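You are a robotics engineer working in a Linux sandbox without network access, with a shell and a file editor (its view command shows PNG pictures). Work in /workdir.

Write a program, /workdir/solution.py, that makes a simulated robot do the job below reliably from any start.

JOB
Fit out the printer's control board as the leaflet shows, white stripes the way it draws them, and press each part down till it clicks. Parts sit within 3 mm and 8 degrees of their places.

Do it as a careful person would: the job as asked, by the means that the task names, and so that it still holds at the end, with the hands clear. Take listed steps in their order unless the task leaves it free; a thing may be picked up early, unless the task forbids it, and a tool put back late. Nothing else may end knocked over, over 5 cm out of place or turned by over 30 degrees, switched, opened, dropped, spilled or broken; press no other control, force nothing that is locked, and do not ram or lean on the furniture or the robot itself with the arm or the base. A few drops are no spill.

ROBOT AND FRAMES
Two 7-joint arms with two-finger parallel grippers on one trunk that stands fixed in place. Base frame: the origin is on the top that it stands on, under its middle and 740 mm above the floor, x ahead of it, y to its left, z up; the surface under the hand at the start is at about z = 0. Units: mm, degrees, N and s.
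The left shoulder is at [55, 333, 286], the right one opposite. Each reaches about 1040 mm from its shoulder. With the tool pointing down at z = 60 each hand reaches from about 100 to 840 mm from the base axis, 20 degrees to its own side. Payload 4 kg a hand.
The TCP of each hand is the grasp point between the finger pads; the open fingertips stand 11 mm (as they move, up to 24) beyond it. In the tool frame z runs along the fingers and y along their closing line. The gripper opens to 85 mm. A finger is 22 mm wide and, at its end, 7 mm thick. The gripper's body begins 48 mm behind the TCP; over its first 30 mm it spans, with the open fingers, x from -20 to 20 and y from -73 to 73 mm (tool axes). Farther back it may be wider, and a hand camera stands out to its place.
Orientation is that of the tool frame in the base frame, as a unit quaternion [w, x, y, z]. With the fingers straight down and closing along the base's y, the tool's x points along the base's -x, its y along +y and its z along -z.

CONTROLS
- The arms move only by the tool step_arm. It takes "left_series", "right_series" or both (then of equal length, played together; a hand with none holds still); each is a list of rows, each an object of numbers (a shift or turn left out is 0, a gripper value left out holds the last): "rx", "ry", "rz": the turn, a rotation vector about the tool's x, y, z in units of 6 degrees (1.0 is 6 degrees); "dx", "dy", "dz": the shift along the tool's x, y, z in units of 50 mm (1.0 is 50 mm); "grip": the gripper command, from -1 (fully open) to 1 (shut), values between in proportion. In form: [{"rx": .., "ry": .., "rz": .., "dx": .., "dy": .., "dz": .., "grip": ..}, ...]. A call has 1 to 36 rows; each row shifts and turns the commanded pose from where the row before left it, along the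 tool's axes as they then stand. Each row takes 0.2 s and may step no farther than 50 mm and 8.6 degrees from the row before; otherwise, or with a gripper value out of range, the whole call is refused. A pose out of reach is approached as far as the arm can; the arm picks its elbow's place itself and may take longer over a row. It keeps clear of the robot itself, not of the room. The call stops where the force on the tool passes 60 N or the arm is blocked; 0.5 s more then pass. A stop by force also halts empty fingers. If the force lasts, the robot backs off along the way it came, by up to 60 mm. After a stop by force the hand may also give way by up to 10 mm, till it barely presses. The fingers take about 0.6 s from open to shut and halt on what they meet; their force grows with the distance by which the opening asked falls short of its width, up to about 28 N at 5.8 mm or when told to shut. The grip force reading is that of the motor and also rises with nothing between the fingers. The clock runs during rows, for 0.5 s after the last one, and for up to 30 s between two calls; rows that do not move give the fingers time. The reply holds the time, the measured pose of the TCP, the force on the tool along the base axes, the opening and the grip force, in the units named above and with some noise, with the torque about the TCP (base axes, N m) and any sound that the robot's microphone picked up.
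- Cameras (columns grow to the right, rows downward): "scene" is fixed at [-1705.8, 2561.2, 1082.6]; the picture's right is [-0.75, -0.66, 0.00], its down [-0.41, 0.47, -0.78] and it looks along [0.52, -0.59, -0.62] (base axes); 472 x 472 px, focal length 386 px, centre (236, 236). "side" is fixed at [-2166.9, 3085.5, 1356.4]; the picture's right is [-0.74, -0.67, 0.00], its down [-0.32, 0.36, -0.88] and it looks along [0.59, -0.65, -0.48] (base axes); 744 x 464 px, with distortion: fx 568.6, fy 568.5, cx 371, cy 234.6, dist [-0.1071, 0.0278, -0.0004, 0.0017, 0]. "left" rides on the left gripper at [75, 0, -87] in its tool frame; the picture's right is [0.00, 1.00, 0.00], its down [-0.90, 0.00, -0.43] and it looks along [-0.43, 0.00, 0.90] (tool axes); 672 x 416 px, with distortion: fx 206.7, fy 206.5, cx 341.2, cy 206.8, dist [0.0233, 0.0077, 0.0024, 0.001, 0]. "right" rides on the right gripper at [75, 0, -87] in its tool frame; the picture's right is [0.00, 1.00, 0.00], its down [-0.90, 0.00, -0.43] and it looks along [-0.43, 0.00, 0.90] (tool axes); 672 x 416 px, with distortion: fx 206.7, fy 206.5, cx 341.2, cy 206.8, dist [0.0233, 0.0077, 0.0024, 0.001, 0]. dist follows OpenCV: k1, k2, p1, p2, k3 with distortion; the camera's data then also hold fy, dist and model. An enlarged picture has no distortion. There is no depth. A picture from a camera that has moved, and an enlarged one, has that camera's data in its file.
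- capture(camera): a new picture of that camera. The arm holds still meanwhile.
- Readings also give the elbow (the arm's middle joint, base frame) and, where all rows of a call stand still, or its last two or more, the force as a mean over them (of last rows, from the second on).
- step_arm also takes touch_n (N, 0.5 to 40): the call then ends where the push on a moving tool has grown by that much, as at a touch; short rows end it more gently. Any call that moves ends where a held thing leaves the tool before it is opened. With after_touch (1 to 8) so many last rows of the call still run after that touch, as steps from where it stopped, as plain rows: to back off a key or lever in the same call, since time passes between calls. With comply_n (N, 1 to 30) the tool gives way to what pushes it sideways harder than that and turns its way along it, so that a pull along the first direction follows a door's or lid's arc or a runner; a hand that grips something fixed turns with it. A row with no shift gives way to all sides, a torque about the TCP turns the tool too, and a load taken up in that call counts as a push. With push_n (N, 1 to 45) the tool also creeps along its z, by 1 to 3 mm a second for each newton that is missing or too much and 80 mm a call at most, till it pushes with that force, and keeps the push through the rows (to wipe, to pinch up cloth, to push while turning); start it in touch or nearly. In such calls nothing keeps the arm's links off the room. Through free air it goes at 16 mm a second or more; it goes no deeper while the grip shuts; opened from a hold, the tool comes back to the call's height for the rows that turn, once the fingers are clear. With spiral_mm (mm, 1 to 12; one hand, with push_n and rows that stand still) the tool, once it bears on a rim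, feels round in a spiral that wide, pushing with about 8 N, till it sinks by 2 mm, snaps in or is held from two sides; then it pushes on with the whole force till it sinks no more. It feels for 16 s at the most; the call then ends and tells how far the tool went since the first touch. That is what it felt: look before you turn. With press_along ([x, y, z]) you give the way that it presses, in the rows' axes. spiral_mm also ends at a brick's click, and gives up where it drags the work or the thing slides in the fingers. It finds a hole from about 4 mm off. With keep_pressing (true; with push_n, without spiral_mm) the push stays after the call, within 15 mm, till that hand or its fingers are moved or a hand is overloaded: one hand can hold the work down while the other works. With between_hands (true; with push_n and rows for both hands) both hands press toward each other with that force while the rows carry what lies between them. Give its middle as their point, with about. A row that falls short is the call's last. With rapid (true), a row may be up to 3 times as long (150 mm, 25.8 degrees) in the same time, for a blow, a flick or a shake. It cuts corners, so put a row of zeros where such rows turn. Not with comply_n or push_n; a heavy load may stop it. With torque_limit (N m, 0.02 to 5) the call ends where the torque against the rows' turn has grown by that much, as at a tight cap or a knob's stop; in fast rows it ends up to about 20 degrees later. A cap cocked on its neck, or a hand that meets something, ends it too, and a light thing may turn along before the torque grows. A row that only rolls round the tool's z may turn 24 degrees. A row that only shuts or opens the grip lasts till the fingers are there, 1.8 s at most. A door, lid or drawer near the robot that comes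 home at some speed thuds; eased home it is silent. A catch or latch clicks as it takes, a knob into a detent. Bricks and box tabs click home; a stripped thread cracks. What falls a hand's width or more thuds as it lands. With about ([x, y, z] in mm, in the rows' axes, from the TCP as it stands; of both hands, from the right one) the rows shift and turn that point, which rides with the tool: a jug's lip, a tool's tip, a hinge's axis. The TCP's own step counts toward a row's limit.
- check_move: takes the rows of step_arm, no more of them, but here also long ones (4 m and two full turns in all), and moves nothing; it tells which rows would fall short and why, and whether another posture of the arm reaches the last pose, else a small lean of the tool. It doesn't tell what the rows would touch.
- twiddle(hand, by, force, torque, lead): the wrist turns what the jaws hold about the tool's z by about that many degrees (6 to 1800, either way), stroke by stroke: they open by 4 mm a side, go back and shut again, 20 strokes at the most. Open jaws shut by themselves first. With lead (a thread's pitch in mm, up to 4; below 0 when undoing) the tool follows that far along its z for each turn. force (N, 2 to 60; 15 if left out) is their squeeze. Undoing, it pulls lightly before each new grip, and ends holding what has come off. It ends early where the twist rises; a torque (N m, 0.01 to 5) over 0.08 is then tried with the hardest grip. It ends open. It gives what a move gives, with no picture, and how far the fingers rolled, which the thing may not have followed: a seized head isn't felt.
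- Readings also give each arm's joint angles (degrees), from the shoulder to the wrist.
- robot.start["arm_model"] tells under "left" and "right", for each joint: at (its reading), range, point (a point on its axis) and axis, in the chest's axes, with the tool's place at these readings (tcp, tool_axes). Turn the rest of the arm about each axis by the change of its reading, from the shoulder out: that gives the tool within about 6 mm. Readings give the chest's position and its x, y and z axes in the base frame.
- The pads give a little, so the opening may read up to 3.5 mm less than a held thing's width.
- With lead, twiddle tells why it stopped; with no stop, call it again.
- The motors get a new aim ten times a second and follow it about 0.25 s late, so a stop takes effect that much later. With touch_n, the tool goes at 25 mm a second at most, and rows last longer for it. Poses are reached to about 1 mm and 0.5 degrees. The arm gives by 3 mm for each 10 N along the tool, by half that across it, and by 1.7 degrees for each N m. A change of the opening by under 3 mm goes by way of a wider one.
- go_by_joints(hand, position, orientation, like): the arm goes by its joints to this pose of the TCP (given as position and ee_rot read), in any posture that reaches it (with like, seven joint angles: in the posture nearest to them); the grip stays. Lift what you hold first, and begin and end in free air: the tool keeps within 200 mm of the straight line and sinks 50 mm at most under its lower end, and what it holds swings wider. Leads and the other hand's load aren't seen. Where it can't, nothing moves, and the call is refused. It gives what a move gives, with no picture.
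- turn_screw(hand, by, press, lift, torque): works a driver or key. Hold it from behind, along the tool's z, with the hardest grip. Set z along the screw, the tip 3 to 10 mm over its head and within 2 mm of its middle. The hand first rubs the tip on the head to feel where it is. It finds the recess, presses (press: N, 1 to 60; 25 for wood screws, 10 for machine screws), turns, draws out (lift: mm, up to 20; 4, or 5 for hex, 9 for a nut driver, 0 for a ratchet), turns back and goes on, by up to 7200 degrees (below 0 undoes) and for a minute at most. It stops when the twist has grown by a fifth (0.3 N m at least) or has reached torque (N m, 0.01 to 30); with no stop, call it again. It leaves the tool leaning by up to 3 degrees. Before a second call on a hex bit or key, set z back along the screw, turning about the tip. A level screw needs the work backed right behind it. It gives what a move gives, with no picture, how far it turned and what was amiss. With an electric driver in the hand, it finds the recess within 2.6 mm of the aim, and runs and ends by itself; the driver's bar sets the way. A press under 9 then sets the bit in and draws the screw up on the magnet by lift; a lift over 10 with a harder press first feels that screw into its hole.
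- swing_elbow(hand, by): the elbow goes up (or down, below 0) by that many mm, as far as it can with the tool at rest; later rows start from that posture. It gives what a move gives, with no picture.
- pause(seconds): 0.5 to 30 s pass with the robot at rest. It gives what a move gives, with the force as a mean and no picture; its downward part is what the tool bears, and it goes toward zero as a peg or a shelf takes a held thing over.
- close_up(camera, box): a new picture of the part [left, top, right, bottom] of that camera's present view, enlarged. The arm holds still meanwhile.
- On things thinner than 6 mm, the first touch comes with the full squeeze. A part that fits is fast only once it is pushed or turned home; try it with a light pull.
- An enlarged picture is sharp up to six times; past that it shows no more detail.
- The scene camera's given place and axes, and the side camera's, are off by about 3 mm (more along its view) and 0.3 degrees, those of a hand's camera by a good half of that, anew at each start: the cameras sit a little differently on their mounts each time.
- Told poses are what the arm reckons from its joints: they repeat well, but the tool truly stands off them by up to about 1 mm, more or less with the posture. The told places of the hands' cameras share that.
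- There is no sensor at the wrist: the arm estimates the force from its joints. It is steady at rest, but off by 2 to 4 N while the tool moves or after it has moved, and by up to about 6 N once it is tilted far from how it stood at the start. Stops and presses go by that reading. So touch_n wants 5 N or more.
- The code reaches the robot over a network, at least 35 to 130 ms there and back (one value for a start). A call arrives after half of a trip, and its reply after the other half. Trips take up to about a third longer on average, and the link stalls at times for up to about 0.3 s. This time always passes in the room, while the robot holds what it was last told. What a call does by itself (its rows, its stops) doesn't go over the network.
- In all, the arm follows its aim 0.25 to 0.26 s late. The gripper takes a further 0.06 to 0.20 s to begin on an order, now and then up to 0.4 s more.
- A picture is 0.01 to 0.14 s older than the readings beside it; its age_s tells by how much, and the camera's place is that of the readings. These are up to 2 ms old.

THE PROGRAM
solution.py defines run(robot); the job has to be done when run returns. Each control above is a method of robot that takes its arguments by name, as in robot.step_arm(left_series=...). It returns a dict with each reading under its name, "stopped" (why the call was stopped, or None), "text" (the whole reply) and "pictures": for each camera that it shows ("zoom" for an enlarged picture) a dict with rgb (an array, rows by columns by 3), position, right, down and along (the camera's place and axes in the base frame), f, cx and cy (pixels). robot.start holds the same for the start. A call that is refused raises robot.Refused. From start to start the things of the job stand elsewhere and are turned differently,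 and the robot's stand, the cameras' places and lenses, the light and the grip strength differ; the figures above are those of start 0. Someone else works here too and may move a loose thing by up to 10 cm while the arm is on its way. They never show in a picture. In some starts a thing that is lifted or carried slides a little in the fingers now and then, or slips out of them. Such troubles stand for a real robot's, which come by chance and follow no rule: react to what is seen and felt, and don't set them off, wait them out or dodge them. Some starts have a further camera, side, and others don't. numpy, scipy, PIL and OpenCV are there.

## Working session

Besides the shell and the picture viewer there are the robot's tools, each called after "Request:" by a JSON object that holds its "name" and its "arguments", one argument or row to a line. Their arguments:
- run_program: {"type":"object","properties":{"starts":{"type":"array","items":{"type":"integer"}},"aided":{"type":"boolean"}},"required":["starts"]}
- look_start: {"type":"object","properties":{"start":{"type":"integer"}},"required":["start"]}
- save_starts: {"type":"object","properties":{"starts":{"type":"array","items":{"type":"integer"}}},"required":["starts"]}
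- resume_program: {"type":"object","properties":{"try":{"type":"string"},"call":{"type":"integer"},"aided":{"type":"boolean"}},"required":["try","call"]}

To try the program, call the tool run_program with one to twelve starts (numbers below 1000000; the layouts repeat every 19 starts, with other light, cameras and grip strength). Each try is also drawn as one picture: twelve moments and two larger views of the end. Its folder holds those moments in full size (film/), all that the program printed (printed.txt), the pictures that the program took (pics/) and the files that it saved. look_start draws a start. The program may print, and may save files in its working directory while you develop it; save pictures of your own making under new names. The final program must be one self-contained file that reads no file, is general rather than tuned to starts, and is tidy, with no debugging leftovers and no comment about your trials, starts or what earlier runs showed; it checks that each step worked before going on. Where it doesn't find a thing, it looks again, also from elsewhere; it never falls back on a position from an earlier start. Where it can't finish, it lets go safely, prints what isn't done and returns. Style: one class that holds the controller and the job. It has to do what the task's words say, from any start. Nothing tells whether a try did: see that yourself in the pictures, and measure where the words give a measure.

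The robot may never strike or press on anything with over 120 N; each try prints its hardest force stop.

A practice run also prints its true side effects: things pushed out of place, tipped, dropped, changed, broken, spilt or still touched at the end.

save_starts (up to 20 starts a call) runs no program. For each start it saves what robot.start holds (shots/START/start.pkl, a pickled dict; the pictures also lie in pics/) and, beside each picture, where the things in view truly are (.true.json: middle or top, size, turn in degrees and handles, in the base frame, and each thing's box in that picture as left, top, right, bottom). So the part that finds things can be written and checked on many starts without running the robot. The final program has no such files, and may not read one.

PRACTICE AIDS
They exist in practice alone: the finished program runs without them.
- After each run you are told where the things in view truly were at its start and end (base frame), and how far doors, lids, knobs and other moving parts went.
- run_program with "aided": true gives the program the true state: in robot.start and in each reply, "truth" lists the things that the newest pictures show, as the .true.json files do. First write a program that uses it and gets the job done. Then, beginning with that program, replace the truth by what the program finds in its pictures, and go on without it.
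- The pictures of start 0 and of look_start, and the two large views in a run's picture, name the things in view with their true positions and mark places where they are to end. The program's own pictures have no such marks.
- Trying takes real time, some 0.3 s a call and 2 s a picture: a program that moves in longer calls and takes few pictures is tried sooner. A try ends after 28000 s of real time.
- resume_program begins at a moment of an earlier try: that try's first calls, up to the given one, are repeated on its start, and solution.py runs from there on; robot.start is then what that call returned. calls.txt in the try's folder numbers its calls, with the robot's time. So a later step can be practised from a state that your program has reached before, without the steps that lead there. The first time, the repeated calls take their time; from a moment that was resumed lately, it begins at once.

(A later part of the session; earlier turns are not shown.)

```bash
cd /workdir && cat src/r_job.py src/n_sight.py src/o_survey.py
```

```text
    # -------------------------------------------------------------- the job

    def fit(self, part):
        """Gets one part into its seat, whatever state it is found in. Tells whether that worked."""
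        surveys = self.surveys
        for _ in range(30):
            if part.fitted or part.nudged > 8 or self.surveys > surveys + 3 and part.frame is None and not self.held[self.working]:
                break
            if self.still_held(self.working):
                self.deliver(self.working)
            elif part.frame is None or self.board is None:
                self.find(part)
            else:
                self.pick(part)
        return part.fitted

    def find(self, part):
        """Looks for a part where it was dropped, and else over the whole bench."""
        dropped, self.dropped = self.dropped, False
        if dropped:
            self.set_gap(self.working, 40)
        if not (dropped and self.examine(self.lost_at, [part])):
            self.survey()

    def review(self):
        """After something was heard to come loose: looks at each fitted part that isn't covered, and presses it down again."""
        self.loosened = False
        for part in [part for part in self.parts if part.fitted]:
            point = carry(part.frame, part.kind.solid.high[:, 2].max() * Z)
            covered = any(cast(other.kind.solid, carry(inverse(other.frame), point), Z[None])[0][0] < 60
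                          for other in self.parts if other.fitted and other is not part)
            hand = None if covered else self.go_and_see(point, [], 70 + part.kind.looks.size.max())
            if hand and self.check_board(hand, point, 200):
                self.check_seat(hand, part, False)

    def work(self):
        """Takes the leaflet's steps in their order, as far as they succeed."""
        for hand in HANDS:
            x, y, _ = self.tool(hand)[:3, 3]
            self.slide(hand, pose((min(x, 420), y, 360), DOWN), 40)
        self.survey()
        for _ in range(2 * len(self.parts)):
            waiting = [part for part in self.parts if not part.fitted]
            if not waiting or not self.fit(waiting[0]):
                break
            if self.loosened:
                self.review()

    def clear_up(self):
        """Puts down what is still held, and takes both hands out of the way."""
        for hand in HANDS:
            for _ in range(5):
                if self.still_held(hand):
                    self.put_aside(hand)
        for hand in HANDS:
            self.park(hand)
    # -------------------------------------------------------------- looking

    def calibrate(self, hand):
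        """Finds how the camera truly sits on its mount from where it sees the open finger pads."""
        half, tip, tool = 42.6, fingertip(85.2), self.tool(hand)
        edges = np.array([[(11, half + 1, tip - 2.1), (11, half + 6, tip - 2.1)], [(-6, half, tip), (6, half, tip)]]
                         + [[(11, half + y, tip - 7), (11, half + y, tip - 23)] for y in (2.15, 7.25)])
        pads = [edges * (1, side, 1) + (-0.87, 0, 0.35) for side in (-1, 1)]
        self.mount_error[hand] = pose()
        views = [self.look_at(hand, carry(tool, pad.mean((0, 1)) + 22 * (CORNERS - 0.5))) for pad in pads]
        offset = np.zeros(3)
        for step in (0.8, 0.25, 0.06):
            offsets = offset + step * np.array(list(itertools.product(range(-7, 8), repeat=3)))
            support = sum(line_support(view, carry(view.tool, pad + offsets[:, None, None]), max(1, 5 * step)).sum(1)
                          for view, pad in zip(views, pads))
            offset = offsets[support.argmax()]
        self.mount_error[hand] = pose(-offset)


    def explain(self, view, without=()):
        """Adds to a view how well the known scene, but for some parts, explains each pixel."""
        view.tones = tones_of(view, self.anchors[view.hand])
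        view.usual = share(view.tones, 'bench')
        for shape, frame in self.trays + ([] if self.board is None else [(self.board_model(), self.board)]):
            for paint in set(shape.paints):
                covered = silhouette(view, shape, frame, 1.5, np.array(shape.paints) == paint)
                view.usual = np.maximum(view.usual, covered * share(view.tones, paint))
        view.occluders = [(finger_model(view.gap), view.tool)]
        view.occluders += [(self.fixtures[name].shape, pose()) for name in ('columns', 'mast')]
        others, load = [part for part in self.parts if part.frame is not None and part not in without], self.held[view.hand]
        view.occluders += [(part.kind.solid, part.frame) for part in others if not part.fitted]
        if load and load.part not in without:
            view.occluders.append((load.part.kind.solid, view.tool @ load.hold))
        for shape, frame in view.occluders:
            view.usual[silhouette(view, shape, frame, 1.0)] = np.nan
        view.occluders += [(part.kind.solid, part.frame) for part in others if part.fitted]
        view.ground = cv2.warpPerspective(self.ground.astype(np.uint8), plan_to_picture(view, 0), view.usual.shape[::-1]) > 0
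        return view

    def tall_things(self):
        return [(thing.shape, thing.frame) for name, thing in self.fixtures.items() if name in ('columns', 'mast', 'tall')]

    def views_of(self, views, point, margin):
        """The views that show a point."""
        return [view for view in views if inside(view, project(view, point), margin)
                and not hidden(view, point[None], self.tall_things())[0]]

    def board_model(self):
        """The board with the parts fitted so far."""
        boxes = list(BOARD.boxes)
        for part in self.parts:
            for paint, low, high, radius in part.kind.looks.boxes if part.fitted else ():
                ends = carry(part.seat @ part.turned, [low, high])
                if high[2] > 0:
                    boxes.append((paint_of(paint, part.colour), ends.min(0), ends.max(0), radius))
        return model(boxes)

    def place_board(self, frame):
        self.board = frame
        for part in self.parts:
            if part.fitted:
                part.frame = frame @ part.seat @ part.turned

    def find_flat(self, views, shape, colour=''):
        """The pose of a big thing that stands flat on the bench, or None."""
        found = [(1.0, None)]
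        for frame, match in locate(views, shape, colour):
            frame, support = refine(self.views_of(views, frame[:3, 3], -100), shape, frame, (6, 6, 0.5, 0.2, 0.2, 4), (7, 5, 3, 2))
            found.append((match + support + 0.1 if support > 0.25 else 0, frame))
        return max(found, key=lambda one: one[0])[1]

    def overviews(self):
        """Pictures of the whole bench from above; each time from slightly other places."""
        views, (x, shift) = [], SURVEY_SHIFTS[self.surveys % len(SURVEY_SHIFTS)]
        self.surveys += 1
        for hand in (self.working, OTHER[self.working]) if self.anchors else HANDS[::-1]:
            self.use(hand)
            first = len(views)
            for y, yaw in SURVEY_STATIONS[hand]:
                if any(self.travel(hand, pose((x, y + shift + 75 * np.sign(yaw), z), turn(Z, yaw) @ DOWN)) for z in (430, 380, 320)):
                    if self.gap(hand) < WIDE_OPEN - 3:
                        self.set_gap(hand, WIDE_OPEN)
                    if hand not in self.anchors and len(views) == first:
                        self.calibrate(hand)
                    views += [self.zoom(hand, (left, top, left + 220, top + 136)) for left in (131, 331) for top in (0, 112)]
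            self.anchors.setdefault(hand, anchor_colours(views[first:]))
        return views

    def read_bench(self, views):
        """Finds the board, the trays and all else that stands on the bench, and forgets parts that have gone."""
        for view in views:
            self.explain(view, self.parts)
        board = self.find_flat(views, self.board_model())
        if board is not None:
            self.place_board(board)
        self.trays = [(shape, frame) for shape in TRAYS for frame in [self.find_flat(views, shape)] if frame is not None]
        for part in self.parts:
            if part.kind_name == 'fan bridge' and not part.fitted:
                part.frame = self.find_flat(views, part.kind.looks, part.colour)
            elif part.frame is not None and not part.fitted:
                if max((paint_match(view, part.kind.looks, part.frame, part.colour)[0]
                        for view in self.views_of(views, part.frame[:3, 3], 15)), default=0) < -0.1:
                    part.frame = None
        for view in views:
            self.explain(view)

        def strange_at(height):
            return np.fmin.reduce([plan_of(view, 1 - view.usual, height) for view in views])

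        self.places, strange = np.stack(np.meshgrid(PLAN_X, PLAN_Y, 6.0), -1)[:, :, 0], strange_at(6)
        for shape, frame in self.scenery():
            floor, rim = (PCB_TOP, 8) if shape is BOARD else (4, 0)
            within = (abs(carry(inverse(frame), self.places)[..., :2]) < shape.size[:2] / 2 - rim).all(-1)
            strange[within] = np.fmax.reduce([strange_at(floor + lift)[within] for lift in (3, 9, 16)])
            self.places[within, 2] = floor + 8
        bare = np.nan_to_num(np.fmax.reduce([plan_of(view, share(view.tones, 'bench'), 0) for view in views]))
        top, wall = bench_outline(bare > 0.5)
        unknown = np.where(np.isnan(strange), (PLAN_X > 450) & (PLAN_Y < -400)[:, None], strange > 0.45) & top
        big = opened(ndimage.binary_fill_holes(ndimage.binary_closing(opened(unknown, 5), iterations=2)), 56)
        self.fixtures.pop('unseen', None)
        self.fixtures['wall'] = fixture([box('', 200, 4000, 0, 1200, 100, 1000)], 8.0, wall)
        heights = big_heights(big, (strange_at(90) > 0.45) & top, self.board)
        self.fixtures['tall'] = fixture(boxes_over(heights), 2.0)
        self.ground = top & ~ndimage.binary_dilation(heights > 0)
        self.blobs = unknown & self.ground
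        self.bare = self.ground & np.isfinite(strange)
        self.mark_clutter()

    def mark_clutter(self):
        """Takes the known parts out of the plan of unexplained blobs, and keeps clear of the rest."""
        for part in self.parts:
            if part.frame is not None:
                near = abs(carry(inverse(part.frame), self.places[self.blobs]) - part.kind.solid.middle)
                self.blobs[self.blobs] = (near > part.kind.solid.size / 2 + 7).any(-1)
        clutter = opened(self.blobs, 5) & (self.places[..., 2] < PCB_TOP)
        heights = np.maximum.reduce([14 * clutter, 24 * opened(clutter, 12), 60 * opened(clutter, 28), 110 * opened(clutter, 44)])
        self.fixtures['clutter'] = fixture(boxes_over(heights), 0.5)

    def suspects(self):
        """The blobs that may be parts: the place of each, and how unlike a part it is."""
        density = cv2.GaussianBlur(self.blobs.astype(np.float32), (0, 0), 5 / CELL)
        patches = ndimage.label(self.blobs)[0]
        sizes, found = np.append(0, np.bincount(patches.ravel())[1:]) * CELL ** 2, []
        while density.max() > 0.2:
            row, column = np.unravel_index(density.argmax(), density.shape)
            size = sizes[patches[max(0, row - 3):row + 4, max(0, column - 3):column + 4]].max()
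            found.append(Record(point=self.places[row, column], doubt=(size > 1500) + 4 * max(0, 0.5 - density.max())
                                + 1.5 * self.litter[row, column]))
            cv2.circle(density, (int(column), int(row)), int(22 / CELL), 0, -1)
        return found

    def survey(self):
        """Looks the bench over, and then closely at its blobs till every part is found."""
        self.read_bench(self.overviews())
        spots, last = self.suspects(), np.array([400, 1000, 0]) if self.lost_at is None else self.lost_at
        for _ in range(8 + 2 * sum(part.frame is None for part in self.parts)):
            missing = [part for part in self.parts if part.frame is None]
            spots = [spot for spot in spots if self.blobs[np.linalg.norm(self.places - spot.point, axis=2) < 7].any()]
            if not missing or not spots:
                break
            spots.sort(key=lambda spot: np.linalg.norm(spot.point - last) + 1500 * spot.doubt
                       + 1500 * any(np.linalg.norm(spot.point - other) < 15 for other in self.no_parts))
            last = spots.pop(0).point
            if self.examine(last, missing):
                self.mark_clutter()
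            else:
                self.no_parts.append(last)
        if all(part.frame is not None for part in self.parts):
            self.litter = ndimage.maximum_filter(self.blobs & (self.places[..., 2] < PCB_TOP), 5)

    # -------------------------------------------------------------- looking closely

    def go_and_see(self, point, eyes, distance):
        """Brings a hand's camera to where it sees a point well, and from another side than these eyes did."""
        axes = [turn(Z, yaw) @ DOWN @ turn(Y, lean) for yaw in range(0, 360, 30) for lean in (-12, 10, 30, 50)]
        tools = np.array([pose(point - rotation @ (10, 0, distance + more), rotation) for more in (0, 50) for rotation in axes])
        sights = (tools @ self.mount['left'])[:, :3, 3] - point
        costs = abs(np.degrees(np.arccos(unit(sights)[:, 2])) - 32) / 12 + np.linalg.norm(sights, axis=1) / 30
        for eye in eyes:
            costs += 6 * (unit(sights) @ unit(eye - point) > 0.8)
        for shape, frame in self.tall_things() + self.scenery() + [
                (part.kind.solid, part.frame) for part in self.parts if part.frame is not None]:
            costs += 3 * (cast(shape, carry(inverse(frame), point + 20 * unit(sights)), sights @ frame[:3, :3])[0] < 1)
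        choices = []
        for hand in HANDS:
            options, awkward = postures(self.arms[hand], tools)
            awkward += abs(options - self.joints(hand)).max(2) / 80
            best = options[np.arange(len(tools)), awkward.argmin(1)]
            room = clearance(self.arm_bodies(hand, best, self.gap(hand)), self.obstacles())
            choices += [(cost, hand, k) for k, cost in enumerate(costs + awkward.min(1) + 2 * (hand != self.working))
                        if room[k] > 5 and np.isfinite(cost)]
        for _, hand, k in sorted(choices)[:4]:
            self.use(hand)
            if self.travel(hand, tools[k]):
                return hand
        return None

    def settle(self, kind, frame, eye, span):
        """Slides a part's pose along the line of sight till it rests on what is under it."""
        ray = unit(carry(frame, kind.looks.middle) - eye)
        frames = np.array([shifted(frame, ray * step) for step in np.arange(-span, span, 0.2)])
        under = [solids(shape, place, 0.0) for shape, place in self.scenery() + [(self.fixtures['bench'].shape, pose())]]
        under += [solids(other.kind.solid, other.frame, 0.0) for other in self.parts if other.fitted]
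        room = clearance(solids(kind.solid, frames, 0.0), together(under), 1.0)
        sunk = np.argmax(np.append(room, -9) < -2)
        free = np.flatnonzero(room[:sunk] > 0)
        return frames[max(free.max(initial=0), sunk - 14)] if 0 < sunk < len(frames) else frame

    def identify(self, view, point, parts):
        """Which of some parts lies near a point in a view, and how: all answers, the best first."""
        eye, blob, pixel = view.pose[:3, 3], blob_near(view, point), pixel_size(view, point)
        if not blob.any():
            return []
        if blob.sum() * pixel ** 2 < 1.5 * max(np.sort(part.kind.looks.size)[1:].prod() for part in parts):
            ray = rays_through(view, ndimage.center_of_mass(blob)[::-1])
            point = eye + ray * (point[2] - eye[2]) / ray[2]
        unexplained = evidence(1.0, view.usual[blob]).sum() * pixel ** 2
        shown = {paint: (evidence(share(view.tones[blob], paint), view.usual[blob]) > 0.5).sum() * pixel ** 2
                 for paint in {'black', *(part.colour for part in self.parts)}}
        guesses, answers = [], []
        for name, kind in KINDS.items():
            rivals = sorted((part for part in self.parts if part.kind is kind and (part in parts or not part.sure)),
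                            key=lambda part: -shown[part.colour])
            if not any(part in parts for part in rivals):
                continue
            sure = all(shown[rivals[0].colour] > 2 * shown[other.colour] + 3 for other in rivals[1:])
            part = next(part for part in rivals if sure or part in parts)
            if shown[part.colour] + shown['black'] * ('black' in kind.looks.paints) > 15:
                guesses += [Record(part=part, frame=frame, merit=speaking, sure=sure)
                            for frame, speaking in likely_poses(view, point, kind, part.colour, 6)]

        cut_off = blob[[0, -1]].any() or blob[:, [0, -1]].any()

        def looks_right(guess, frame):
            return sum(paint_match(view, guess.part.kind.looks, frame, guess.part.colour, unexplained))

        def answer(guess, frame, reach, flat=False):
            kind = guess.part.kind
            freedom = (3, 3, 0.7, 0.3, 0.3, 8) if flat else (3, 3, 3, 8, 8, 8)
            frame, support = refine([view], kind.looks, self.settle(kind, frame, eye, 25), freedom,
                                    np.geomspace(reach, 0.4, 5), view.occluders + self.scenery())
            colours, shades = paint_match(view, kind.looks, frame, guess.part.colour, unexplained)
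            merit = (support + colours) / 2 - 0.06 * cut_off
            answers.append(Record(part=guess.part, frame=frame, sure=guess.sure, support=support, colours=colours, even=shades,
                                  merit=merit, rank=merit + 0.4 * shades + 0.03 * flat))
            answers.sort(key=lambda one: -one.rank)

        guesses.sort(key=lambda guess: -guess.merit)
        for guess in guesses[:8]:
            if guess.merit > 0.7 * guesses[0].merit:
                answer(guess, guess.frame, 2.5)
        for part in parts:
            if part.last is not None and np.linalg.norm(part.last[:3, 3] - point) < 20:
                answer(Record(part=part, sure=True), part.last, 2.5)
        for _ in range(3):
            if not answers or answers[0].merit < 0.45:
                break
            best, kind = answers[0], answers[0].part.kind
            for flat, frame in ((True, laid_flat(kind, best.frame)), (False, best.frame)):
                for other in sorted(look_alikes(kind, frame), key=lambda other: -looks_right(best, other))[:4 if flat else 2]:
                    answer(best, other, 1.5, flat)
            for axis in (X, -X, Y, -Y):
                middle = carry(best.frame, kind.body.middle)
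                answer(best, pose(middle, turn(axis, 12)) @ shifted(best.frame, -middle), 1.5)
            if answers[0].rank < best.rank + 0.04:
                break
        return answers

    def examine(self, point, parts):
        """Looks closely at a place, from several sides if need be. Tells whether one of some parts lies there."""
        eyes, size = [], max(70, min(1.5 * part.kind.looks.size.max() for part in parts))
        for attempt in range(3):
            hand = self.go_and_see(point, eyes, size + 20)
            if hand is None:
                return False
            view = self.explain(self.look_at(hand, point + size * (CORNERS - 0.5) * (1, 1, 0.3)), parts)
            eyes.append(view.pose[:3, 3])
            answers = self.identify(view, point, parts)
            if not answers or answers[0].merit < 0.45:
                return False
            best = answers[0]
            if best.merit > (0.72, 0.68, 0.64)[attempt] and (best.sure or attempt):
                if best.part not in parts:
                    twin = next(part for part in parts if part.kind is best.part.kind)
                    twin.frame, twin.sure = best.part.frame, False
                flat = apart(best.frame, laid_flat(best.part.kind, best.frame))[1] < 5
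                best.part.frame = self.settle(best.part.kind, best.frame, eyes[-1], 5) if flat else best.frame
                best.part.sure = best.sure
                return True
        return False
```

```bash
cd /workdir && cat src/b_models.py src/p_plan.py; cat dev/t_lib.py; cat /tmp/a.py
```

```text
# ------------------------------------------------------------------ the things of the job
# A part's frame has its origin in the middle of the face that it sits on, z up, and is turned like
# the board's frame when the part is fitted: x to the right and y to the back, as on the leaflet.

PCB_TOP, SOCKET_TOP, PIN_LENGTH = 21.6, 30.6, 6.0


def module(width, length, pins, pitch, row):
    """What motor drivers and the processor share: header, circuit board, stripe and pins."""
    return [box('black', width, length, 0, 4.4), box('own', width, length, 4.4, 6),
            box('white', width - 0.1, 4.35, 6, 6.1, y=length / 2 - 2.2)] + [
        box('brass', 1, 1.7, -PIN_LENGTH, 0, x, (k - (pins - 1) / 2) * pitch, radius=-1)
        for x in (-row, row) for k in range(pins)]


def blades(width, places):
    return [box('brass', 1, width, -PIN_LENGTH + 0.7, 0, x, y) for x, y in places] + [
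        box('brass', 0.6, width - 1, -PIN_LENGTH, -PIN_LENGTH + 0.7, x, y, radius=-1) for x, y in places]


def kind(looks, body, extras=(), turns=1, entry=PIN_LENGTH):
    """looks: what a camera sees; body: where fingers may hold it; turns: its symmetry; entry: how deep it goes in."""
    return Record(looks=model(looks), body=model([body]), solid=model([body, *extras]), entry=entry,
                  turns=[pose(rotation=turn(Z, 360 * k / turns)) for k in range(turns)])


FINS = (-5.55, -1.85, 1.85, 5.55)
BRIDGE_LEGS = [box('own', 14, 35, 0, 33, x) for x in (-72, 72)]
KINDS = {
    'motor driver': kind(
        module(19, 25, 8, 2.75, 6.35) + [box('black', 8, 8, 6, 6.6, y=-2), box('black', 6.8, 6.8, 6.6, 8, y=-2, radius=-1)],
        box('', 19, 25, 0, 6), [box('', 8, 8, 6, 8, y=-2), box('', 13.7, 21, -PIN_LENGTH, 0)]),
    'heat sink': kind(
        [box('own', 13, 13, 0, 4)] + [box('own', 1.9, 1.9, 4, 13, x, y) for x in FINS for y in FINS],
        box('', 13, 13, 0, 13), turns=4, entry=2.0),
    'processor module': kind(
        module(22, 42, 14, 2.75, 7.7) + [box('own', 14, 17, 6, 8.3, y=-0.5), box('steel', 14, 17, 8.3, 8.6, y=-0.5)],
        box('', 22, 42, 0, 6), [box('', 14, 17, 6, 8.6, y=-0.5), box('', 16.4, 38, -PIN_LENGTH, 0)]),
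    'relay': kind(
        [box('own', 19, 22, 0, 18, radius=0.7)] + blades(5.2, [(x, y) for x in (-5, 5) for y in (-4.4, 4.4)]),
        box('', 19, 22, 0, 18), [box('', 11, 14, -PIN_LENGTH, 0)], turns=2),
    'fuse': kind(
        [box('own', 5.3, 19, 0, 12.5, radius=0.6), box('own or white', 5.4, 9, 3, 9.5, radius=-1)]
        + blades(5.5, [(0, -4.55), (0, 4.55)]),
        box('', 5.3, 19, 0, 12.5), [box('', 1, 14.6, -PIN_LENGTH, 0)], turns=2),
    'terminal plug': kind(
        [box('own', 16, 16, 0, 17, radius=0.7), box('white', 14.2, 3.3, 17, 17.2, y=-5.7)]
        + [box('black', 4.7, 0.2, 5, 11.1, x, -8) for x in (-3.8, 3.8)]
        + [box('steel', 4.2, 4.2, 17, 17.2, x, 1, radius=-1) for x in (-3.8, 3.8)]
        + blades(6, [(-3.75, 0), (3.75, 0)]),
        box('', 16, 16, 0, 17), [box('', 8.5, 6, -PIN_LENGTH, 0)]),
    'fan bridge': kind(
        [box('own', 162, 44, 33, 37), box('black', 40, 40, 37, 47)] + BRIDGE_LEGS,
        box('', 162, 44, 33, 37), [box('', 40, 40, 37, 47)] + BRIDGE_LEGS, turns=2, entry=19.5),
}

DRIVER_PLACES = {'purple': -48, 'green': -16, 'red': 16, 'orange': 48}

# The leaflet's steps in their order: colour, kind and seat on the board of each part.
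STEPS = [
    [(colour, 'motor driver', (x, 30, SOCKET_TOP)) for colour, x in DRIVER_PLACES.items()],
    [(colour, 'heat sink', (x, 28, SOCKET_TOP + 6)) for colour, x in DRIVER_PLACES.items()],
    [('blue', 'processor module', (0, -27, SOCKET_TOP))],
    [('yellow', 'relay', (36, -27, SOCKET_TOP))],
    [('red', 'fuse', (-62, -27, SOCKET_TOP)), ('blue', 'fuse', (-34, -27, SOCKET_TOP))],
    [('grey', 'terminal plug', (70, -9, SOCKET_TOP)), ('green', 'terminal plug', (70, -42, SOCKET_TOP))],
    [('pale', 'fan bridge', (0, 30, PCB_TOP))],
]

SOCKETS = [box('black', width, depth, PCB_TOP, SOCKET_TOP, x, y) for width, depth, x, y in (
    *((19, 25, x, 30) for x in DRIVER_PLACES.values()), (7, 20, -62, -27), (7, 20, -34, -27),
    (22, 42, 0, -27), (19, 22, 36, -27), (16, 16, 70, -9), (16, 16, 70, -42))]
BOARD = model([box('steel', 200, 144, 0, 13, radius=-1), box('green or glare', 176, 120, PCB_TOP - 1.6, PCB_TOP), *SOCKETS,
               box('black', 8, 8, PCB_TOP, 33, -76, -5, radius=-1),
               *(box('brass', 6, 6, PCB_TOP, 41, x, 30, radius=-1) for x in (-73, 73))])


def tray(holders):
    return model([box('tray', 160, 230, 0, 4, radius=-1), *(box('tray', 160, 4, 4, 14, 0, y) for y in (-113, 113)),
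                  *(box('tray', 4, 230, 4, 14, x) for x in (-78, 78)),
                  *(box('black', width, depth, 4, 13, x, y) for width, depth, x, y in holders)])


TRAYS = [tray((19, 25, x, y) for x in (-28, 20) for y in (-30, 22)),
         tray([(19, 22, 18, 22), (22, 42, -36, 2), (16, 16, 50, -20), (16, 16, 50, -66), (7, 20, -36, -61), (7, 20, 8, -61)])]
    # -------------------------------------------------------------- choosing a hold

    @staticmethod
    def way_out(tools):
        """The direction in which open fingers come to and leave a part: between the vertical and their own."""
        closing = tools[..., :3, 1]
        return unit(unit(Z - closing[..., 2:] * closing) - tools[..., :3, 2])

    def backed_off(self, tools, distance):
        tools = tools.copy()
        tools[..., :3, 3] += distance * self.way_out(tools)
        return tools

    def finger_costs(self, tools, widths, obstacles, play=PLAY):
        """For tool poses at a part, what their lean and lack of room cost; inf where the hand doesn't fit."""
        lean = np.degrees(np.arccos(np.clip(-tools[:, 2, 2], -1, 1)))
        costs = np.where(lean < MOST_LEAN, np.square(lean / 55), np.inf)
        for width, distance in itertools.product(np.unique(widths), (0, 8, 20, HOVER)):
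            some = np.flatnonzero(np.isfinite(costs) & (widths == width))
            room = clearance(self.hand_bodies(self.backed_off(tools[some], distance), width, play), obstacles, 2.5)
            costs[some] += np.where(room < 0.4, np.inf, 0.1 * np.square(2.5 - room))
        return costs

    def arm_costs(self, hand, tools, obstacles):
        """For tool poses at a part, how awkward the arm is there and just above; inf where it can't be."""
        costs = np.zeros(len(tools))
        for distance in (0, HOVER):
            options, awkward = postures(self.arms[hand], self.backed_off(tools, distance))
            best = options[np.arange(len(tools)), awkward.argmin(1)]
            room = clearance(self.links(hand, best), obstacles)
            costs = np.maximum(costs, np.where(room < 0, np.inf, awkward.min(1)))
        return costs

    def reach_costs(self, part, frame):
        """The cost of each grasp of a part that stands at a pose: a row for each hand."""
        ways, obstacles = part.kind.grasps, self.obstacles(without=[part])
        tools = frame @ ways.tools
        costs = np.tile(self.finger_costs(tools, ways.widths, obstacles), (len(HANDS), 1))
        some = np.flatnonzero(np.isfinite(costs[0]))
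        for row, hand in zip(costs, HANDS) if len(some) else ():
            row[some] += self.arm_costs(hand, tools[some], obstacles)
        return costs

    def free_spots(self, part, near):
        """Some places on the bare bench with room for a part, those near a point and the board first."""
        radius = np.linalg.norm(part.kind.solid.size) / 2 + 12
        room = np.minimum(ndimage.distance_transform_edt(self.bare & ~self.blobs) * CELL - radius,
                          ndimage.distance_transform_edt(self.ground) * CELL - radius - 30)
        spots = (self.places * (1, 1, 0))[::8, ::8][room[::8, ::8] > 0]
        patch = model([box('', 1.6 * radius, 1.6 * radius, 9, 30)])
        spots = spots[clearance(solids(patch, [pose(spot) for spot in spots], 0.0), self.obstacles(without=[part])) > 7.9]
        chosen = []
        for spot in sorted(spots, key=lambda spot: np.linalg.norm(spot - near) + np.linalg.norm(spot - self.board[:3, 3])):
            if len(chosen) < 20 and all(np.linalg.norm(spot - other) > 70 for other in chosen):
                chosen.append(spot)
        return np.reshape(chosen, (-1, 3))

    def stages(self, part, near):
        """Poses on the bench at which a part may be set down: each with its own cost and that of each grasp there."""
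        ways, spots, yaws = part.kind.grasps, self.free_spots(part, near), range(0, 360, 30)
        if not len(spots):
            return []
        axes = np.array([turn(Z, yaw) @ DOWN @ turn(Y, lean) for yaw in yaws for lean in range(-60, 61, 15)])
        tools = np.array([pose(spot + 14 * Z - rotation @ (0, 0, 18), rotation) for spot in spots for rotation in axes])
        bench = self.fixtures.pop('bench')
        obstacles, self.fixtures['bench'] = self.obstacles(without=[part]), bench
        room = np.minimum(*(clearance(self.hand_bodies(self.backed_off(tools, distance), ways.widths.max(), PLAY),
                                      obstacles, 20.0) for distance in (0, HOVER)))
        table = np.array([self.arm_costs(hand, tools, obstacles) + np.where(room < 8, np.inf, 1 - room / 20) for hand in HANDS])
        table = table.reshape(len(HANDS), len(spots), len(axes)).transpose(1, 0, 2).astype(np.float32)
        far = (np.linalg.norm(spots - near, axis=1) + np.linalg.norm(spots - self.board[:3, 3], axis=1)) / 500
        found = []
        for rest, wobble in part.kind.rests:
            fingers = self.finger_costs(rest @ ways.tools, ways.widths, solids(bench.shape, pose(), bench.margin))
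            some = np.flatnonzero(np.isfinite(fingers))
            for yaw in yaws if len(some) else ():
                frame = pose(rotation=turn(Z, yaw)) @ rest
                nearest = ((frame @ ways.tools[some])[:, :3, :3].reshape(-1, 9) @ axes.reshape(-1, 9).T).argmax(1)
                found.append(Record(frames=np.array([shifted(frame, spot) for spot in spots]), own=wobble + far, grasps=some,
                                    costs=table[..., nearest] + fingers[some].astype(np.float32)))
        return found

    def plan(self, part, first, near, seat=True):
        """The best next move of a part, or None. first is what each grasp costs to begin with.

        A move goes to the part's seat, if seat allows it, or to the bench, where the part is turned over or taken anew.
        """
        ways = part.kind.grasps
        seated = np.array([self.reach_costs(part, self.board @ part.seat @ same) for same in part.kind.turns])
        onward = seated.min(0) + ways.costs
        first = first + part.shunned + [[0.4 * (hand != self.working)] for hand in HANDS]
        penalty, now = STAGE_COST * (1 + part.staged / 2), onward + (0 if seat else np.inf)
        targets = np.zeros((*first.shape, 4, 4))
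        if not (first + now).min() < (first + ways.costs).min() + onward.min() + penalty:
            for stage in 3 * self.stages(part, near):
                worth = (stage.costs + onward[:, stage.grasps]).min((1, 2)) + stage.own + penalty
                total = stage.costs + worth[:, None, None] + ways.costs[stage.grasps]
                rows, columns = np.nonzero(total.min(0) < now[:, stage.grasps])
                now[rows, stage.grasps[columns]] = total.min(0)[rows, columns]
                targets[rows, stage.grasps[columns]] = stage.frames[total.argmin(0)[rows, columns]]
                onward = np.minimum(onward, now)
        row, grasp = np.unravel_index((first + now).argmin(), first.shape)
        move = Record(hand=HANDS[row], grasp=grasp, cost=(first + now)[row, grasp],
                      stage=targets[row, grasp] if targets[row, grasp].any() else None,
                      turned=part.kind.turns[seated[:, row, grasp].argmin()])
        return move if np.isfinite(move.cost) else None

    @staticmethod
    def shun(part, hand, tool):
        """Makes grasps of a part that are turned like this tool pose (in the part's frame) dearer for a hand."""
        alike = np.einsum('nij,ij->n', part.kind.grasps.tools[:, :3, :3], tool[:3, :3]) > 2.8
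        part.shunned = part.shunned + np.outer([2.0 * (one == hand) + 0.5 for one in HANDS], alike)


import pickle,time,traceback
np.set_printoptions(precision=2,suppress=True,linewidth=170)
def tname(p): return {'blue processor module':'processor module','yellow relay':'bed relay','pale fan bridge':'fan bridge'}.get(p.name,p.name)
class Dev(BoardFitter):
    def __init__(s,robot):
        s.L=open('log.txt','w'); s.B=open('views.bin','wb'); s.t0=time.time(); s.out=[]; s.T={}; s.n=0; s.failed=[]; s.lost=[]
        super().__init__(robot); s.note(robot.start); s.all=list(s.parts)
        for name in ('close_up','step_arm','go_by_joints','pause'): s.wrap(name)
    def wrap(s,name):
        fn=getattr(s.robot,name)
        def call(**k):
            s.n+=1
            try: r=fn(**k)
            except s.robot.Refused as e: s.log('   REFUSED',name,str(e)[:200]); raise
            s.note(r); heard=[l for l in r['text'].split('\n') if l.startswith('heard')]
            if heard or (r.get('stopped') and 'touch' not in str(r['stopped'])): s.log('   !',name,r.get('stopped'),heard)
            return r
        setattr(s.robot,name,call)
    def note(s,r):
        for t in r.get('truth',[]): s.T[t['name']]=t
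    def log(s,*a): print('%d|%.0f|%.0f'%(s.n,s.state['time'],time.time()-s.t0),*a,file=s.L,flush=True)
    def st(s,hand,tag=''):
        r=s.state; s.log(tag,'p',s.tool(hand)[:3,3],'F',s.force(hand),'gap',s.gap(hand),r[hand+'_finger_force'],r['stopped'])
    def zoom(s,hand,window):
        v=super().zoom(hand,window); d=dict(vars(v)); b=cv2.imencode('.png',v.rgb)[1].tobytes(); d['rgb']=(s.B.tell(),len(b)); s.B.write(b); s.B.flush(); d['call']=s.n; s.out.append(d); v.rec=d; return v
    def scene(s): return dict(board=s.board,trays=s.trays,fixtures=dict(s.fixtures),anchors=dict(s.anchors),ground=s.ground,frames=[p.frame for p in s.all],fitted=[getattr(p,'turned',None) if p.fitted else None for p in s.all])
    def save(s): pickle.dump(dict(views=s.out,truth=s.T,start={k:v for k,v in s.robot.start.items() if k!='pictures'},scene=s.scene(),bare=s.bare),open('data.pkl','wb'))
    def part(s,name): return next(p for p in s.parts if p.name==name)
    def desc(s,p,F):
        return '%s c%s up%s yaw%.0f'%(p.name,carry(F,p.kind.looks.middle).round(1),F[2,:3].round(2),math.degrees(math.atan2(F[1,0],F[0,0])))
    def identify(s,view,point,parts):
        A=super().identify(view,point,parts); view.rec.update(point=point,parts=[p.name for p in parts],scene=s.scene(),answers=[(a.part.name,a.frame,a.merit) for a in A])
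        if not A: s.log('identify',point.round(),'nothing'); return A
        a=A[0]; o=next((b for b in A if b.part is not a.part),None); q=next((b for b in A if b.part is a.part and min(apart(a.frame@t,b.frame)[1] for t in a.part.kind.turns)>20),None)
        s.log('identify',view.hand,point.round(),s.desc(a.part,a.frame),'m %.2f s %.2f'%(a.merit,a.support),'| other',o and '%s %.2f'%(o.part.name,o.merit),'| alt',q and '%.2f'%q.merit); return A
def run(robot):
    f=Dev(robot)
    try: body(f)
    except Exception: f.log(traceback.format_exc()); print('EXC')
    finally: f.save()
exec(open('/workdir/dev/od.py').read())
def contrasts(view,kind,frame):
    stripe = kind.looks.paints.index('white')
    low, high = kind.looks.low[stripe], kind.looks.high[stripe]
    edge, outward = min(low[1], high[1], key=abs), np.sign(low[1])
    spots = np.array([[(x, edge + outward * y, high[2]) for x in np.linspace(0.8 * low[0], 0.8 * high[0], 15)] for y in (1.2, 0.7, -0.7, -1.2)])
    turns = [pose(rotation=turn(Z, yaw)) for yaw in range(0, 360, 90 if np.ptp(kind.body.size[:2]) < 1 else 180)]
    shades = np.log([sample(view.rgb, project(view, carry(frame @ one, spots))).min(-1) + 6 for one in turns])
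    return np.median(shades[:, :2].mean(1) - shades[:, 2:].mean(1), 1)
R={}
for run in sorted(glob.glob('/workdir/runs/020*'))+sorted(glob.glob('/workdir/runs/019_start[57][078]')):
    run=run.split('/')[-1]; d=rd(run); f=fitter(d); P={p.name:p for p in f.parts}
    for r in d['views']:
        if 'fit' in r and 'white' in P[r['part']].kind.looks.paints:
            k=P[r['part']].kind; a=angle(r['fit'][:3,2],r['pose'][:3,3]-r['fit'][:3,3])
            if a>80: continue
            c=contrasts(unpack(r),k,r['fit']); s=np.sort(c)
            R.setdefault((r['part'],r['held'] is not None),[]).append((s[-1],s[-2],a,c.argmax(),run[-2:],r['call']))
for key,L in sorted(R.items()):
    A=np.array([l[:4] for l in L]); print(key,len(L),'best',np.percentile(A[:,0],[0,5,50]),'2nd',np.percentile(A[:,1],[50,95,100]),'turned',int((A[:,3]>0).sum()),[(l[4],l[5],'%.2f %.2f a%.0f'%l[:3]) for l in L if l[0]<.15 or l[0]-l[1]<.1][:5])
```

```bash
cd /workdir && cat src/m_motion.py; cat dev/od.py; cat dev/o_sight.py; cat dev/lg.sh
```

```text
# ------------------------------------------------------------------ the controller and the job

HANDS = ('left', 'right')
OTHER = {'left': 'right', 'right': 'left'}
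SIDE = {'left': 1, 'right': -1}
WIDE_OPEN = 85.0
MOST_LEAN = 68.0
HOVER = 45.0
PLAY = 4.5
STAGE_COST = 3.0
SURVEY_STATIONS = {'left': ((720, 90), (380, 90), (700, -90), (400, -90)),
                   'right': ((-380, -90), (-60, -90), (-420, 90), (-100, 90))}
SURVEY_SHIFTS = ((390, 0), (340, 60), (420, -50))
JOINT_SWEEPS = np.array([1, 1, 0.7, 0.7, 0.4, 0.5, 0.2])
HAND_MARGINS = {'pad': 0.0, 'finger': 2.0, 'hand': 6.0}


def fixture(boxes, margin, frame=None):
    return Record(shape=model(boxes or [box('', 1, 1, -2, -1)]), frame=pose() if frame is None else frame, margin=margin)


class BoardFitter:
    """Finds the parts, brings each into a hold that suits its place, and presses it home."""

    def __init__(self, robot):
        self.robot = robot
        self.state = robot.start
        self.arms = {hand: read_arm(robot.start, hand) for hand in HANDS}
        self.aim = {hand: self.tool(hand) for hand in HANDS}
        self.lens = {hand: self.view_from(robot.start['pictures'][hand]) for hand in HANDS}
        self.mount = {hand: inverse(self.tool(hand)) @ self.lens[hand].pose for hand in HANDS}
        self.mount_error = {hand: pose() for hand in HANDS}
        self.held = {hand: None for hand in HANDS}
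        self.random = np.random.default_rng(0)
        self.board, self.dropped, self.loosened = None, False, False
        self.parts = [Record(name=f'{colour} {name}', colour=colour, kind=KINDS[name], kind_name=name, step=step,
                             seat=pose(seat), frame=None, last=None, sure=True, fitted=False, turned=pose(),
                             shunned=0.0, staged=0, nudged=0)
                      for step, entries in enumerate(STEPS) for colour, name, seat in entries]
        for one in KINDS.values():
            one.grasps, one.rests, one.templates = grasps(one.body), rests(one.solid), templates(one.looks)
        self.anchors, self.trays, self.no_parts, self.sounds, self.surveys = {}, [], [], [], 0
        self.ground = np.ones((len(PLAN_Y), len(PLAN_X)), bool)
        self.litter = ~self.ground
        self.bare = self.blobs = self.places = self.lost_at = self.working = None
        self.fixtures = {
            'bench': fixture([box('', 3000, 3000, -50, 0)], -0.5),
            'columns': fixture([box('', 90, 90, 0, 335, *arm.shoulder[:2]) for arm in self.arms.values()], 10.0),
            'mast': fixture([box('', 110, 110, 0, 900, 0)], 10.0),
            'beyond': fixture([box('', 3000, 400, 0, 2000, 0, y) for y in (PLAN_Y[0] - 180, PLAN_Y[-1] + 200)]
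                              + [box('', 400, 3000, 0, 2000, -450)], 0.0),
            'unseen': fixture([box('', 900, 3000, 0, 110, 550), box('', 500, 3000, 0, 280, 800)], 10.0)}

    # -------------------------------------------------------------- readings

    def heed(self, reply):
        """Notes the sounds that a reply tells of."""
        for line in reply['text'].splitlines():
            self.sounds += [sound for sound in ('snap', 'pop') if line.startswith('heard') and sound in line]
            self.loosened |= line.startswith('heard') and 'pop' in line
        return reply

    def tool(self, hand):
        w, x, y, z = self.state[hand + '_ee_rot']
        return pose(self.state[hand + '_position'], Rotation.from_quat((x, y, z, w)).as_matrix())

    def joints(self, hand):
        return np.array(self.state[hand + '_joint angles'], float)

    def gap(self, hand):
        return self.state[hand + '_finger_gap']

    def force(self, hand):
        return np.array(self.state[hand + '_contact_force'], float)

    @staticmethod
    def view_from(picture):
        axes = Rotation.from_matrix(np.transpose([picture['right'], picture['down'], picture['along']])).as_matrix()
        return Record(rgb=np.array(picture['rgb'], np.uint8), pose=pose(picture['position'], axes),
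                      fx=picture['f'], fy=picture.get('fy', picture['f']),
                      cx=picture['cx'] - 0.5, cy=picture['cy'] - 0.5, dist=picture.get('dist'))

    def camera(self, hand, tool):
        """The whole view that a hand's camera has at a tool pose."""
        return Record(**{**vars(self.lens[hand]), 'pose': tool @ self.mount_error[hand] @ self.mount[hand]})

    def zoom(self, hand, window):
        """An enlarged picture of a part of the camera's view."""
        reply = self.heed(self.robot.close_up(camera=hand, box=[int(round(edge)) for edge in window]))
        view = self.view_from(reply['pictures']['zoom'])
        view.tool = pose(self.state[hand + '_position'], view.pose[:3, :3] @ self.mount[hand][:3, :3].T)
        view.hand, view.gap = hand, self.gap(hand)
        view.pose = view.tool @ self.mount_error[hand] @ self.mount[hand]
        return view

    def look_at(self, hand, points):
        """The largest picture that holds all of these points."""
        camera = self.camera(hand, self.tool(hand))
        size = np.array(camera.rgb.shape[1::-1], float)
        pixels = project(camera, points)
        half = size / 2 * np.clip((np.ptp(pixels, axis=0) / size).max(), 1 / 6, 1)
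        centre = np.clip((pixels.min(0) + pixels.max(0)) / 2, half, size - half)
        return self.zoom(hand, [*(centre - half), *(centre + half)])

    # -------------------------------------------------------------- keeping clear

    def links(self, hand, angles):
        _, elbows, wrists = arm_places(self.arms[hand], angles)
        return together([rods(elbows, wrists, 42, 10), rods(0.6 * self.arms[hand].shoulder + 0.4 * elbows, elbows, 45, 10)])

    def arm_bodies(self, hand, angles, gap):
        return together([self.hand_bodies(arm_places(self.arms[hand], angles)[0], gap), self.links(hand, angles)])

    @staticmethod
    def hand_bodies(tools, gap, play=0.0):
        shape = hand_model(gap, play)
        return solids(shape, tools, [HAND_MARGINS[paint] for paint in shape.paints])

    def scenery(self):
        """The trays and the board, each with its pose."""
        return self.trays + ([] if self.board is None else [(BOARD, self.board)])

    def obstacles(self, without=(), idle=None):
        """All that stands in the way, but for some parts; with idle, also that arm as it stands."""
        groups = [solids(thing.shape, thing.frame, thing.margin) for thing in self.fixtures.values()]
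        groups += [solids(shape, frame, 0.3) for shape, frame in self.scenery()]
        for part in self.parts:
            if part.frame is not None and part not in without:
                groups.append(solids(part.kind.solid, part.frame, 0.5 if part.fitted else 1.5))
        if idle:
            *arm, margins = self.arm_bodies(idle, self.joints(idle), self.gap(idle))
            groups.append((*arm, margins + 25))
        return together(groups)

    def room(self, hand, angles, obstacles):
        """The room that an arm and its load have in each of some postures."""
        bodies, load = self.arm_bodies(hand, angles, self.gap(hand)), self.held[hand]
        if load:
            bodies = together([bodies, solids(load.part.kind.solid, arm_places(self.arms[hand], angles)[0] @ load.hold, 2.0)])
        return clearance(bodies, obstacles, 14.0)

    def passable(self, hand, start, goal, obstacles):
        """Whether a joint move keeps clear of everything, allowing for tight spots at its two ends."""
        room = self.room(hand, np.linspace(start, goal, 2 + int(abs(goal - start) @ JOINT_SWEEPS / 1.5)), obstacles)
        ramp = 0.7 * np.arange(len(room)) - 1.5
        return (room >= np.minimum(12.0, np.minimum(room[0] + ramp, room[-1] + ramp[::-1]))).all()

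    def waypoints(self, hand, start, goal):
        """Postures through which a way round may lead: above and behind the straight one, and some at random."""
        arm, found = self.arms[hand], []
        for angles in np.linspace(start, goal, 5):
            tool = arm_places(arm, angles)[0][0]
            inward = unit((arm.shoulder - tool[:3, 3]) * (1, 1, 0))
            options, awkward = postures(arm, [
                pose(tool[:3, 3] + lift * Z + pull * inward, rotation) for lift in (30, 70, 140, 220, 320) for pull in (-80, 0, 80, 180)
                for rotation in (tool[:3, :3], aligning(tool[:3, 2], -Z) @ tool[:3, :3])])
            distance = np.where(np.isfinite(awkward), abs(options - angles).sum(2), np.inf)
            found += list(options[np.arange(len(options)), distance.argmin(1)][np.isfinite(distance.min(1))])
        scatter = np.linspace(start, goal, 150) + self.random.normal(size=(150, 7)) * (25, 25, 12, 25, 30, 30, 50)
        return np.vstack([*found, scatter.clip(arm.limits[:, 0] + 10, arm.limits[:, 1] - 10)])

    def find_route(self, hand, goal):
        """Postures that lead clear of everything from the present one to goal, or None."""
        start, obstacles = self.joints(hand), self.obstacles(idle=OTHER[hand])
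        if self.passable(hand, start, goal, obstacles):
            return [start, goal]
        nodes = self.waypoints(hand, start, goal)
        room = self.room(hand, nodes, obstacles)
        nodes, tight = np.vstack([start, goal, nodes[room > 8]]), np.append([0, 0], 14 - room[room > 8])
        lengths = abs(nodes[:, None] - nodes) @ JOINT_SWEEPS + 12 + 3 * (tight[:, None] + tight)
        checked = set()
        while len(checked) < 400:
            before = dijkstra(lengths, indices=1, return_predecessors=True)[1]
            if before[0] < 0:
                break
            route = [0]
            while route[-1] != 1:
                route.append(before[route[-1]])
            for a, b in [leg for leg in zip(route, route[1:]) if leg not in checked]:
                checked.add((a, b))
                if not self.passable(hand, nodes[a], nodes[b], obstacles):
                    lengths[a, b] = lengths[b, a] = 0
                    for near, far in ((a, b), (b, a)):
                        lengths[near] += 20 * (lengths[near] > 0) * (abs(nodes - nodes[far]) @ JOINT_SWEEPS < 25)
                        lengths[:, near] = lengths[near]
                    break
            else:
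                return list(nodes[route])
        return None

    def hops(self, hand, start, goal):
        """Cuts a joint move into pieces over which the tool keeps near its straight line."""
        places = arm_places(self.arms[hand], np.linspace(start, goal, 17))[0][:, :3, 3]
        stray = np.linalg.norm(places - np.linspace(places[0], places[-1], 17), axis=1).max()
        if stray < 120 and places[:, 2].min() > min(places[0, 2], places[-1, 2]) - 25:
            return [goal]
        return self.hops(hand, start, (start + goal) / 2) + self.hops(hand, (start + goal) / 2, goal)

    # -------------------------------------------------------------- moving

    def travel(self, hand, target):
        """Takes the tool through free air to a pose, in a good posture. Tells whether it got there."""
        arm = self.arms[hand]
        options, awkward = postures(arm, target)
        cost = awkward[0] + abs(options[0] - self.joints(hand)).max(1) / 120
        cost[clearance(self.arm_bodies(hand, options[0], self.gap(hand)), self.obstacles(idle=OTHER[hand])) < -1] = np.inf
        for choice in np.argsort(cost)[:min(3, np.isfinite(cost).sum())]:
            route = self.find_route(hand, options[0, choice])
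            if route is None:
                continue
            stops = [stop for a, b in zip(route, route[1:]) if abs(b - a).max() > 1 for stop in self.hops(hand, a, b)]
            tools = [arm_places(arm, stop)[0][0] for stop in stops[:-1]] + [target]
            try:
                return all(self.go_warily(hand, tool, stop) for tool, stop in zip(tools, stops or [route[-1]]))
            except self.robot.Refused:
                continue
        return False

    def go(self, hand, target, like):
        x, y, z, w = Rotation.from_matrix(target[:3, :3]).as_quat().tolist()
        self.state = self.heed(self.robot.go_by_joints(hand=hand, position=target[:3, 3].tolist(),
                                                       orientation=[w, x, y, z], like=like.tolist()))
        return self.arrived(hand, target)

    def go_warily(self, hand, target, like):
        """Goes by joints; where the hand meets something, it goes back and keeps off that place from then on."""
        before, posture = self.tool(hand), self.joints(hand)
        if self.go(hand, target, like):
            return True
        if 'force' in str(self.state['stopped']) or 'blocked' in str(self.state['stopped']):
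            place = self.tool(hand)
            self.go(hand, before, posture)
            if apart(place, before)[0] > 60:
                self.fixtures[f'met {len(self.fixtures)}'] = fixture(hand_model(self.gap(hand)).boxes, 0.0, place)
        return False

    def arrived(self, hand, target):
        """Keeps track of the pose that the arm is aiming for, and tells whether the move ran through."""
        distance, turned = apart(target, self.tool(hand))
        through = not self.state['stopped'] and distance < 4 + np.linalg.norm(self.force(hand)) and turned < 8
        self.aim[hand] = target if through else self.tool(hand)
        return through

    def slide(self, hand, target, pace=20.0, **stops):
        """Moves the tool straight to a pose, pace mm a row. Tells whether it got there."""
        start = self.aim[hand]
        distance, turned = apart(start, target)
        count = max(1, math.ceil(distance / pace), math.ceil(turned / 6))
        spin = start[:3, :3].T @ turn_between(start, target) / count
        rows = []
        for k in range(count):
            axes = start[:3, :3] @ Rotation.from_rotvec(k * spin, degrees=True).as_matrix()
            shift = axes.T @ (target[:3, 3] - start[:3, 3]) / count
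            rows.append(dict(zip(('dx', 'dy', 'dz', 'rx', 'ry', 'rz'), [*(shift / 50).tolist(), *(spin / 6).tolist()])))
        for first in range(0, count, 36):
            self.state = self.heed(self.robot.step_arm(**{hand + '_series': rows[first:first + 36]}, **stops))
            if self.state['stopped']:
                break
        return self.arrived(hand, target)

    def set_gap(self, hand, gap):
        grip = float(np.clip(1 - 2 * gap / WIDE_OPEN, -1, 1))
        self.state = self.heed(self.robot.step_arm(**{hand + '_series': [{'grip': grip}]}))

    def park(self, hand):
        """Takes an arm out to its own side, where the other has the bench to itself."""
        place = self.arms[hand].shoulder * (1, 1, 0) + (0, SIDE[hand] * 290, 330)
        if np.linalg.norm(self.tool(hand)[:3, 3] - place) < 30:
            return
        targets = [pose(place, turn(Z, yaw) @ DOWN) for yaw in range(0, 360, 30)]
        options, awkward = postures(self.arms[hand], targets)
        cost = (awkward + abs(options - self.joints(hand)).sum(2) / 100).min(1)
        for _ in range(3):
            if any(self.travel(hand, targets[k]) for k in np.argsort(cost)[:3]):
                break
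            self.slide(hand, self.backed_off(self.aim[hand], 60), 10, touch_n=10)

    def use(self, hand):
        """Makes way for a hand."""
        if self.working != hand:
            self.park(OTHER[hand])
            self.working = hand

exec(open('/workdir/dev/dv.py').read())
exec(open('/workdir/dev/truths.py').read())
def tname(p): return {'blue processor module':'processor module','yellow relay':'bed relay','pale fan bridge':'fan bridge'}.get(p.name,p.name)
class Fake: Refused=Exception
_F={}
def fitter(d):
    if 'f' not in _F:
        r=Fake(); r.start=load('/workdir/runs/010_start19/survey.pkl')['start']; _F['f']=BoardFitter(r)
    f=_F['f']; f.state=d['start']; f.bare=d.get('bare'); f.blobs=~f.bare; f.places=np.stack(np.meshgrid(PLAN_X, PLAN_Y, 6.0), -1)[:, :, 0]
    if 'anchors' not in d['scene']: f.anchors={h:anchor_colours([unpack(r) for r in d['views'] if r['fx']<700 and r['hand']==h][:16]) for h in HANDS}
    return f
def setscene(f,s):
    f.board,f.trays,f.fixtures=s['board'],s['trays'],dict(s['fixtures']); f.anchors=s.get('anchors',f.anchors); f.ground=s.get('ground',f.ground)
    for p,F,t in zip(f.parts,s['frames'],s['fitted']): p.frame=F; p.fitted=t is not None; p.turned=t
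def rd(run):
    path=glob.glob(f'/workdir/runs/{run}*/data.pkl')[0]; d=load(path)
    for r in d['views']:
        if isinstance(r['rgb'],tuple): r['rgb']=(path.replace('data.pkl','views.bin'),*r['rgb'])
    if run[:3]<='019':
        for s in [d['scene']]+[r['scene'] for r in d['views'] if 'scene' in r]:
            for k in ('frames','fitted'): s[k][10],s[k][11]=s[k][11],s[k][10]
    return d
def bgr(v,g=1): return np.clip(v.rgb[...,::-1]*float(g),0,255).astype(np.uint8)
def compare(run):
    d=rd(run); f=fitter(d); setscene(f,d['scene']); T=TRUTHS[int(run.split('start')[1])%19][2]
    for p in f.parts:
        t=T[tname(p)]
        if p.frame is None: print(run,'MISSING',p.name,t['centre'],t['tilt']); continue
        e=carry(p.frame,p.kind.looks.middle)-t['centre']; tilt=angle(p.frame[:3,2],Z); yaw=(math.degrees(math.atan2(p.frame[1,0],p.frame[0,0]))-t['yaw']); sy=360/len(p.kind.turns); yaw=(yaw+sy/2)%sy-sy/2
        if np.linalg.norm(e)>3.5 or abs(tilt-t['tilt'])>5 or (t['tilt']<45 and abs(yaw)>4): print(run,p.name,t['centre'],'err',e.round(1),'tilt %.1f/%d yaw %.1f'%(tilt,t['tilt'],yaw))
exec(open('/workdir/dev/od.py').read())
ims=[]
for a in sys.argv[1:]:
    run,calls=a.split(':'); d=rd(run); f=fitter(d); calls=[int(c) for c in calls.split(',')]
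    for r in d['views']:
        if r['call'] in calls:
            v=unpack(r); P={p.name:p for p in f.parts}
            if 'fit' in r: im=draw(v,[(P[r['part']].kind.looks,r['fit'])],size=280,pad=70,gain=1.15)
            elif r.get('answers'): im=draw(v,[(P[r['answers'][0][0]].kind.looks,r['answers'][0][1])],size=280,pad=90,gain=1.15)
            else: im=cv2.resize(bgr(v)[:,128:544],(280,280),interpolation=cv2.INTER_AREA)
            cv2.putText(im,'%s %d'%(run[-2:],r['call']),(4,14),0,.5,(255,255,255)); ims.append(im)
mont(ims,'pics/m.png',min(5,len(ims)),1)
#!/bin/bash
# lg.sh RUN FROM TO [exclude-regex]: log lines by call number
awk -F'|' -v a=$2 -v b=$3 '$1+0>=a && $1+0<=b && /^[0-9]+\|/' /workdir/runs/$1*/log.txt | grep -Ev "${4:-^$}" | sed -E 's/^([0-9]+)\|[0-9]+\|[0-9]+ /\1 /; s/  +/ /g; s/\[ /[/g; s/ \]/]/g; s/\.( |\])/\1/g; s/ motor driver/D/g; s/ heat sink/S/g; s/ terminal plug/P/g; s/blue processor module/CPU/g; s/-0( |\])/0\1/g' | cut -c1-${W:-130}
```

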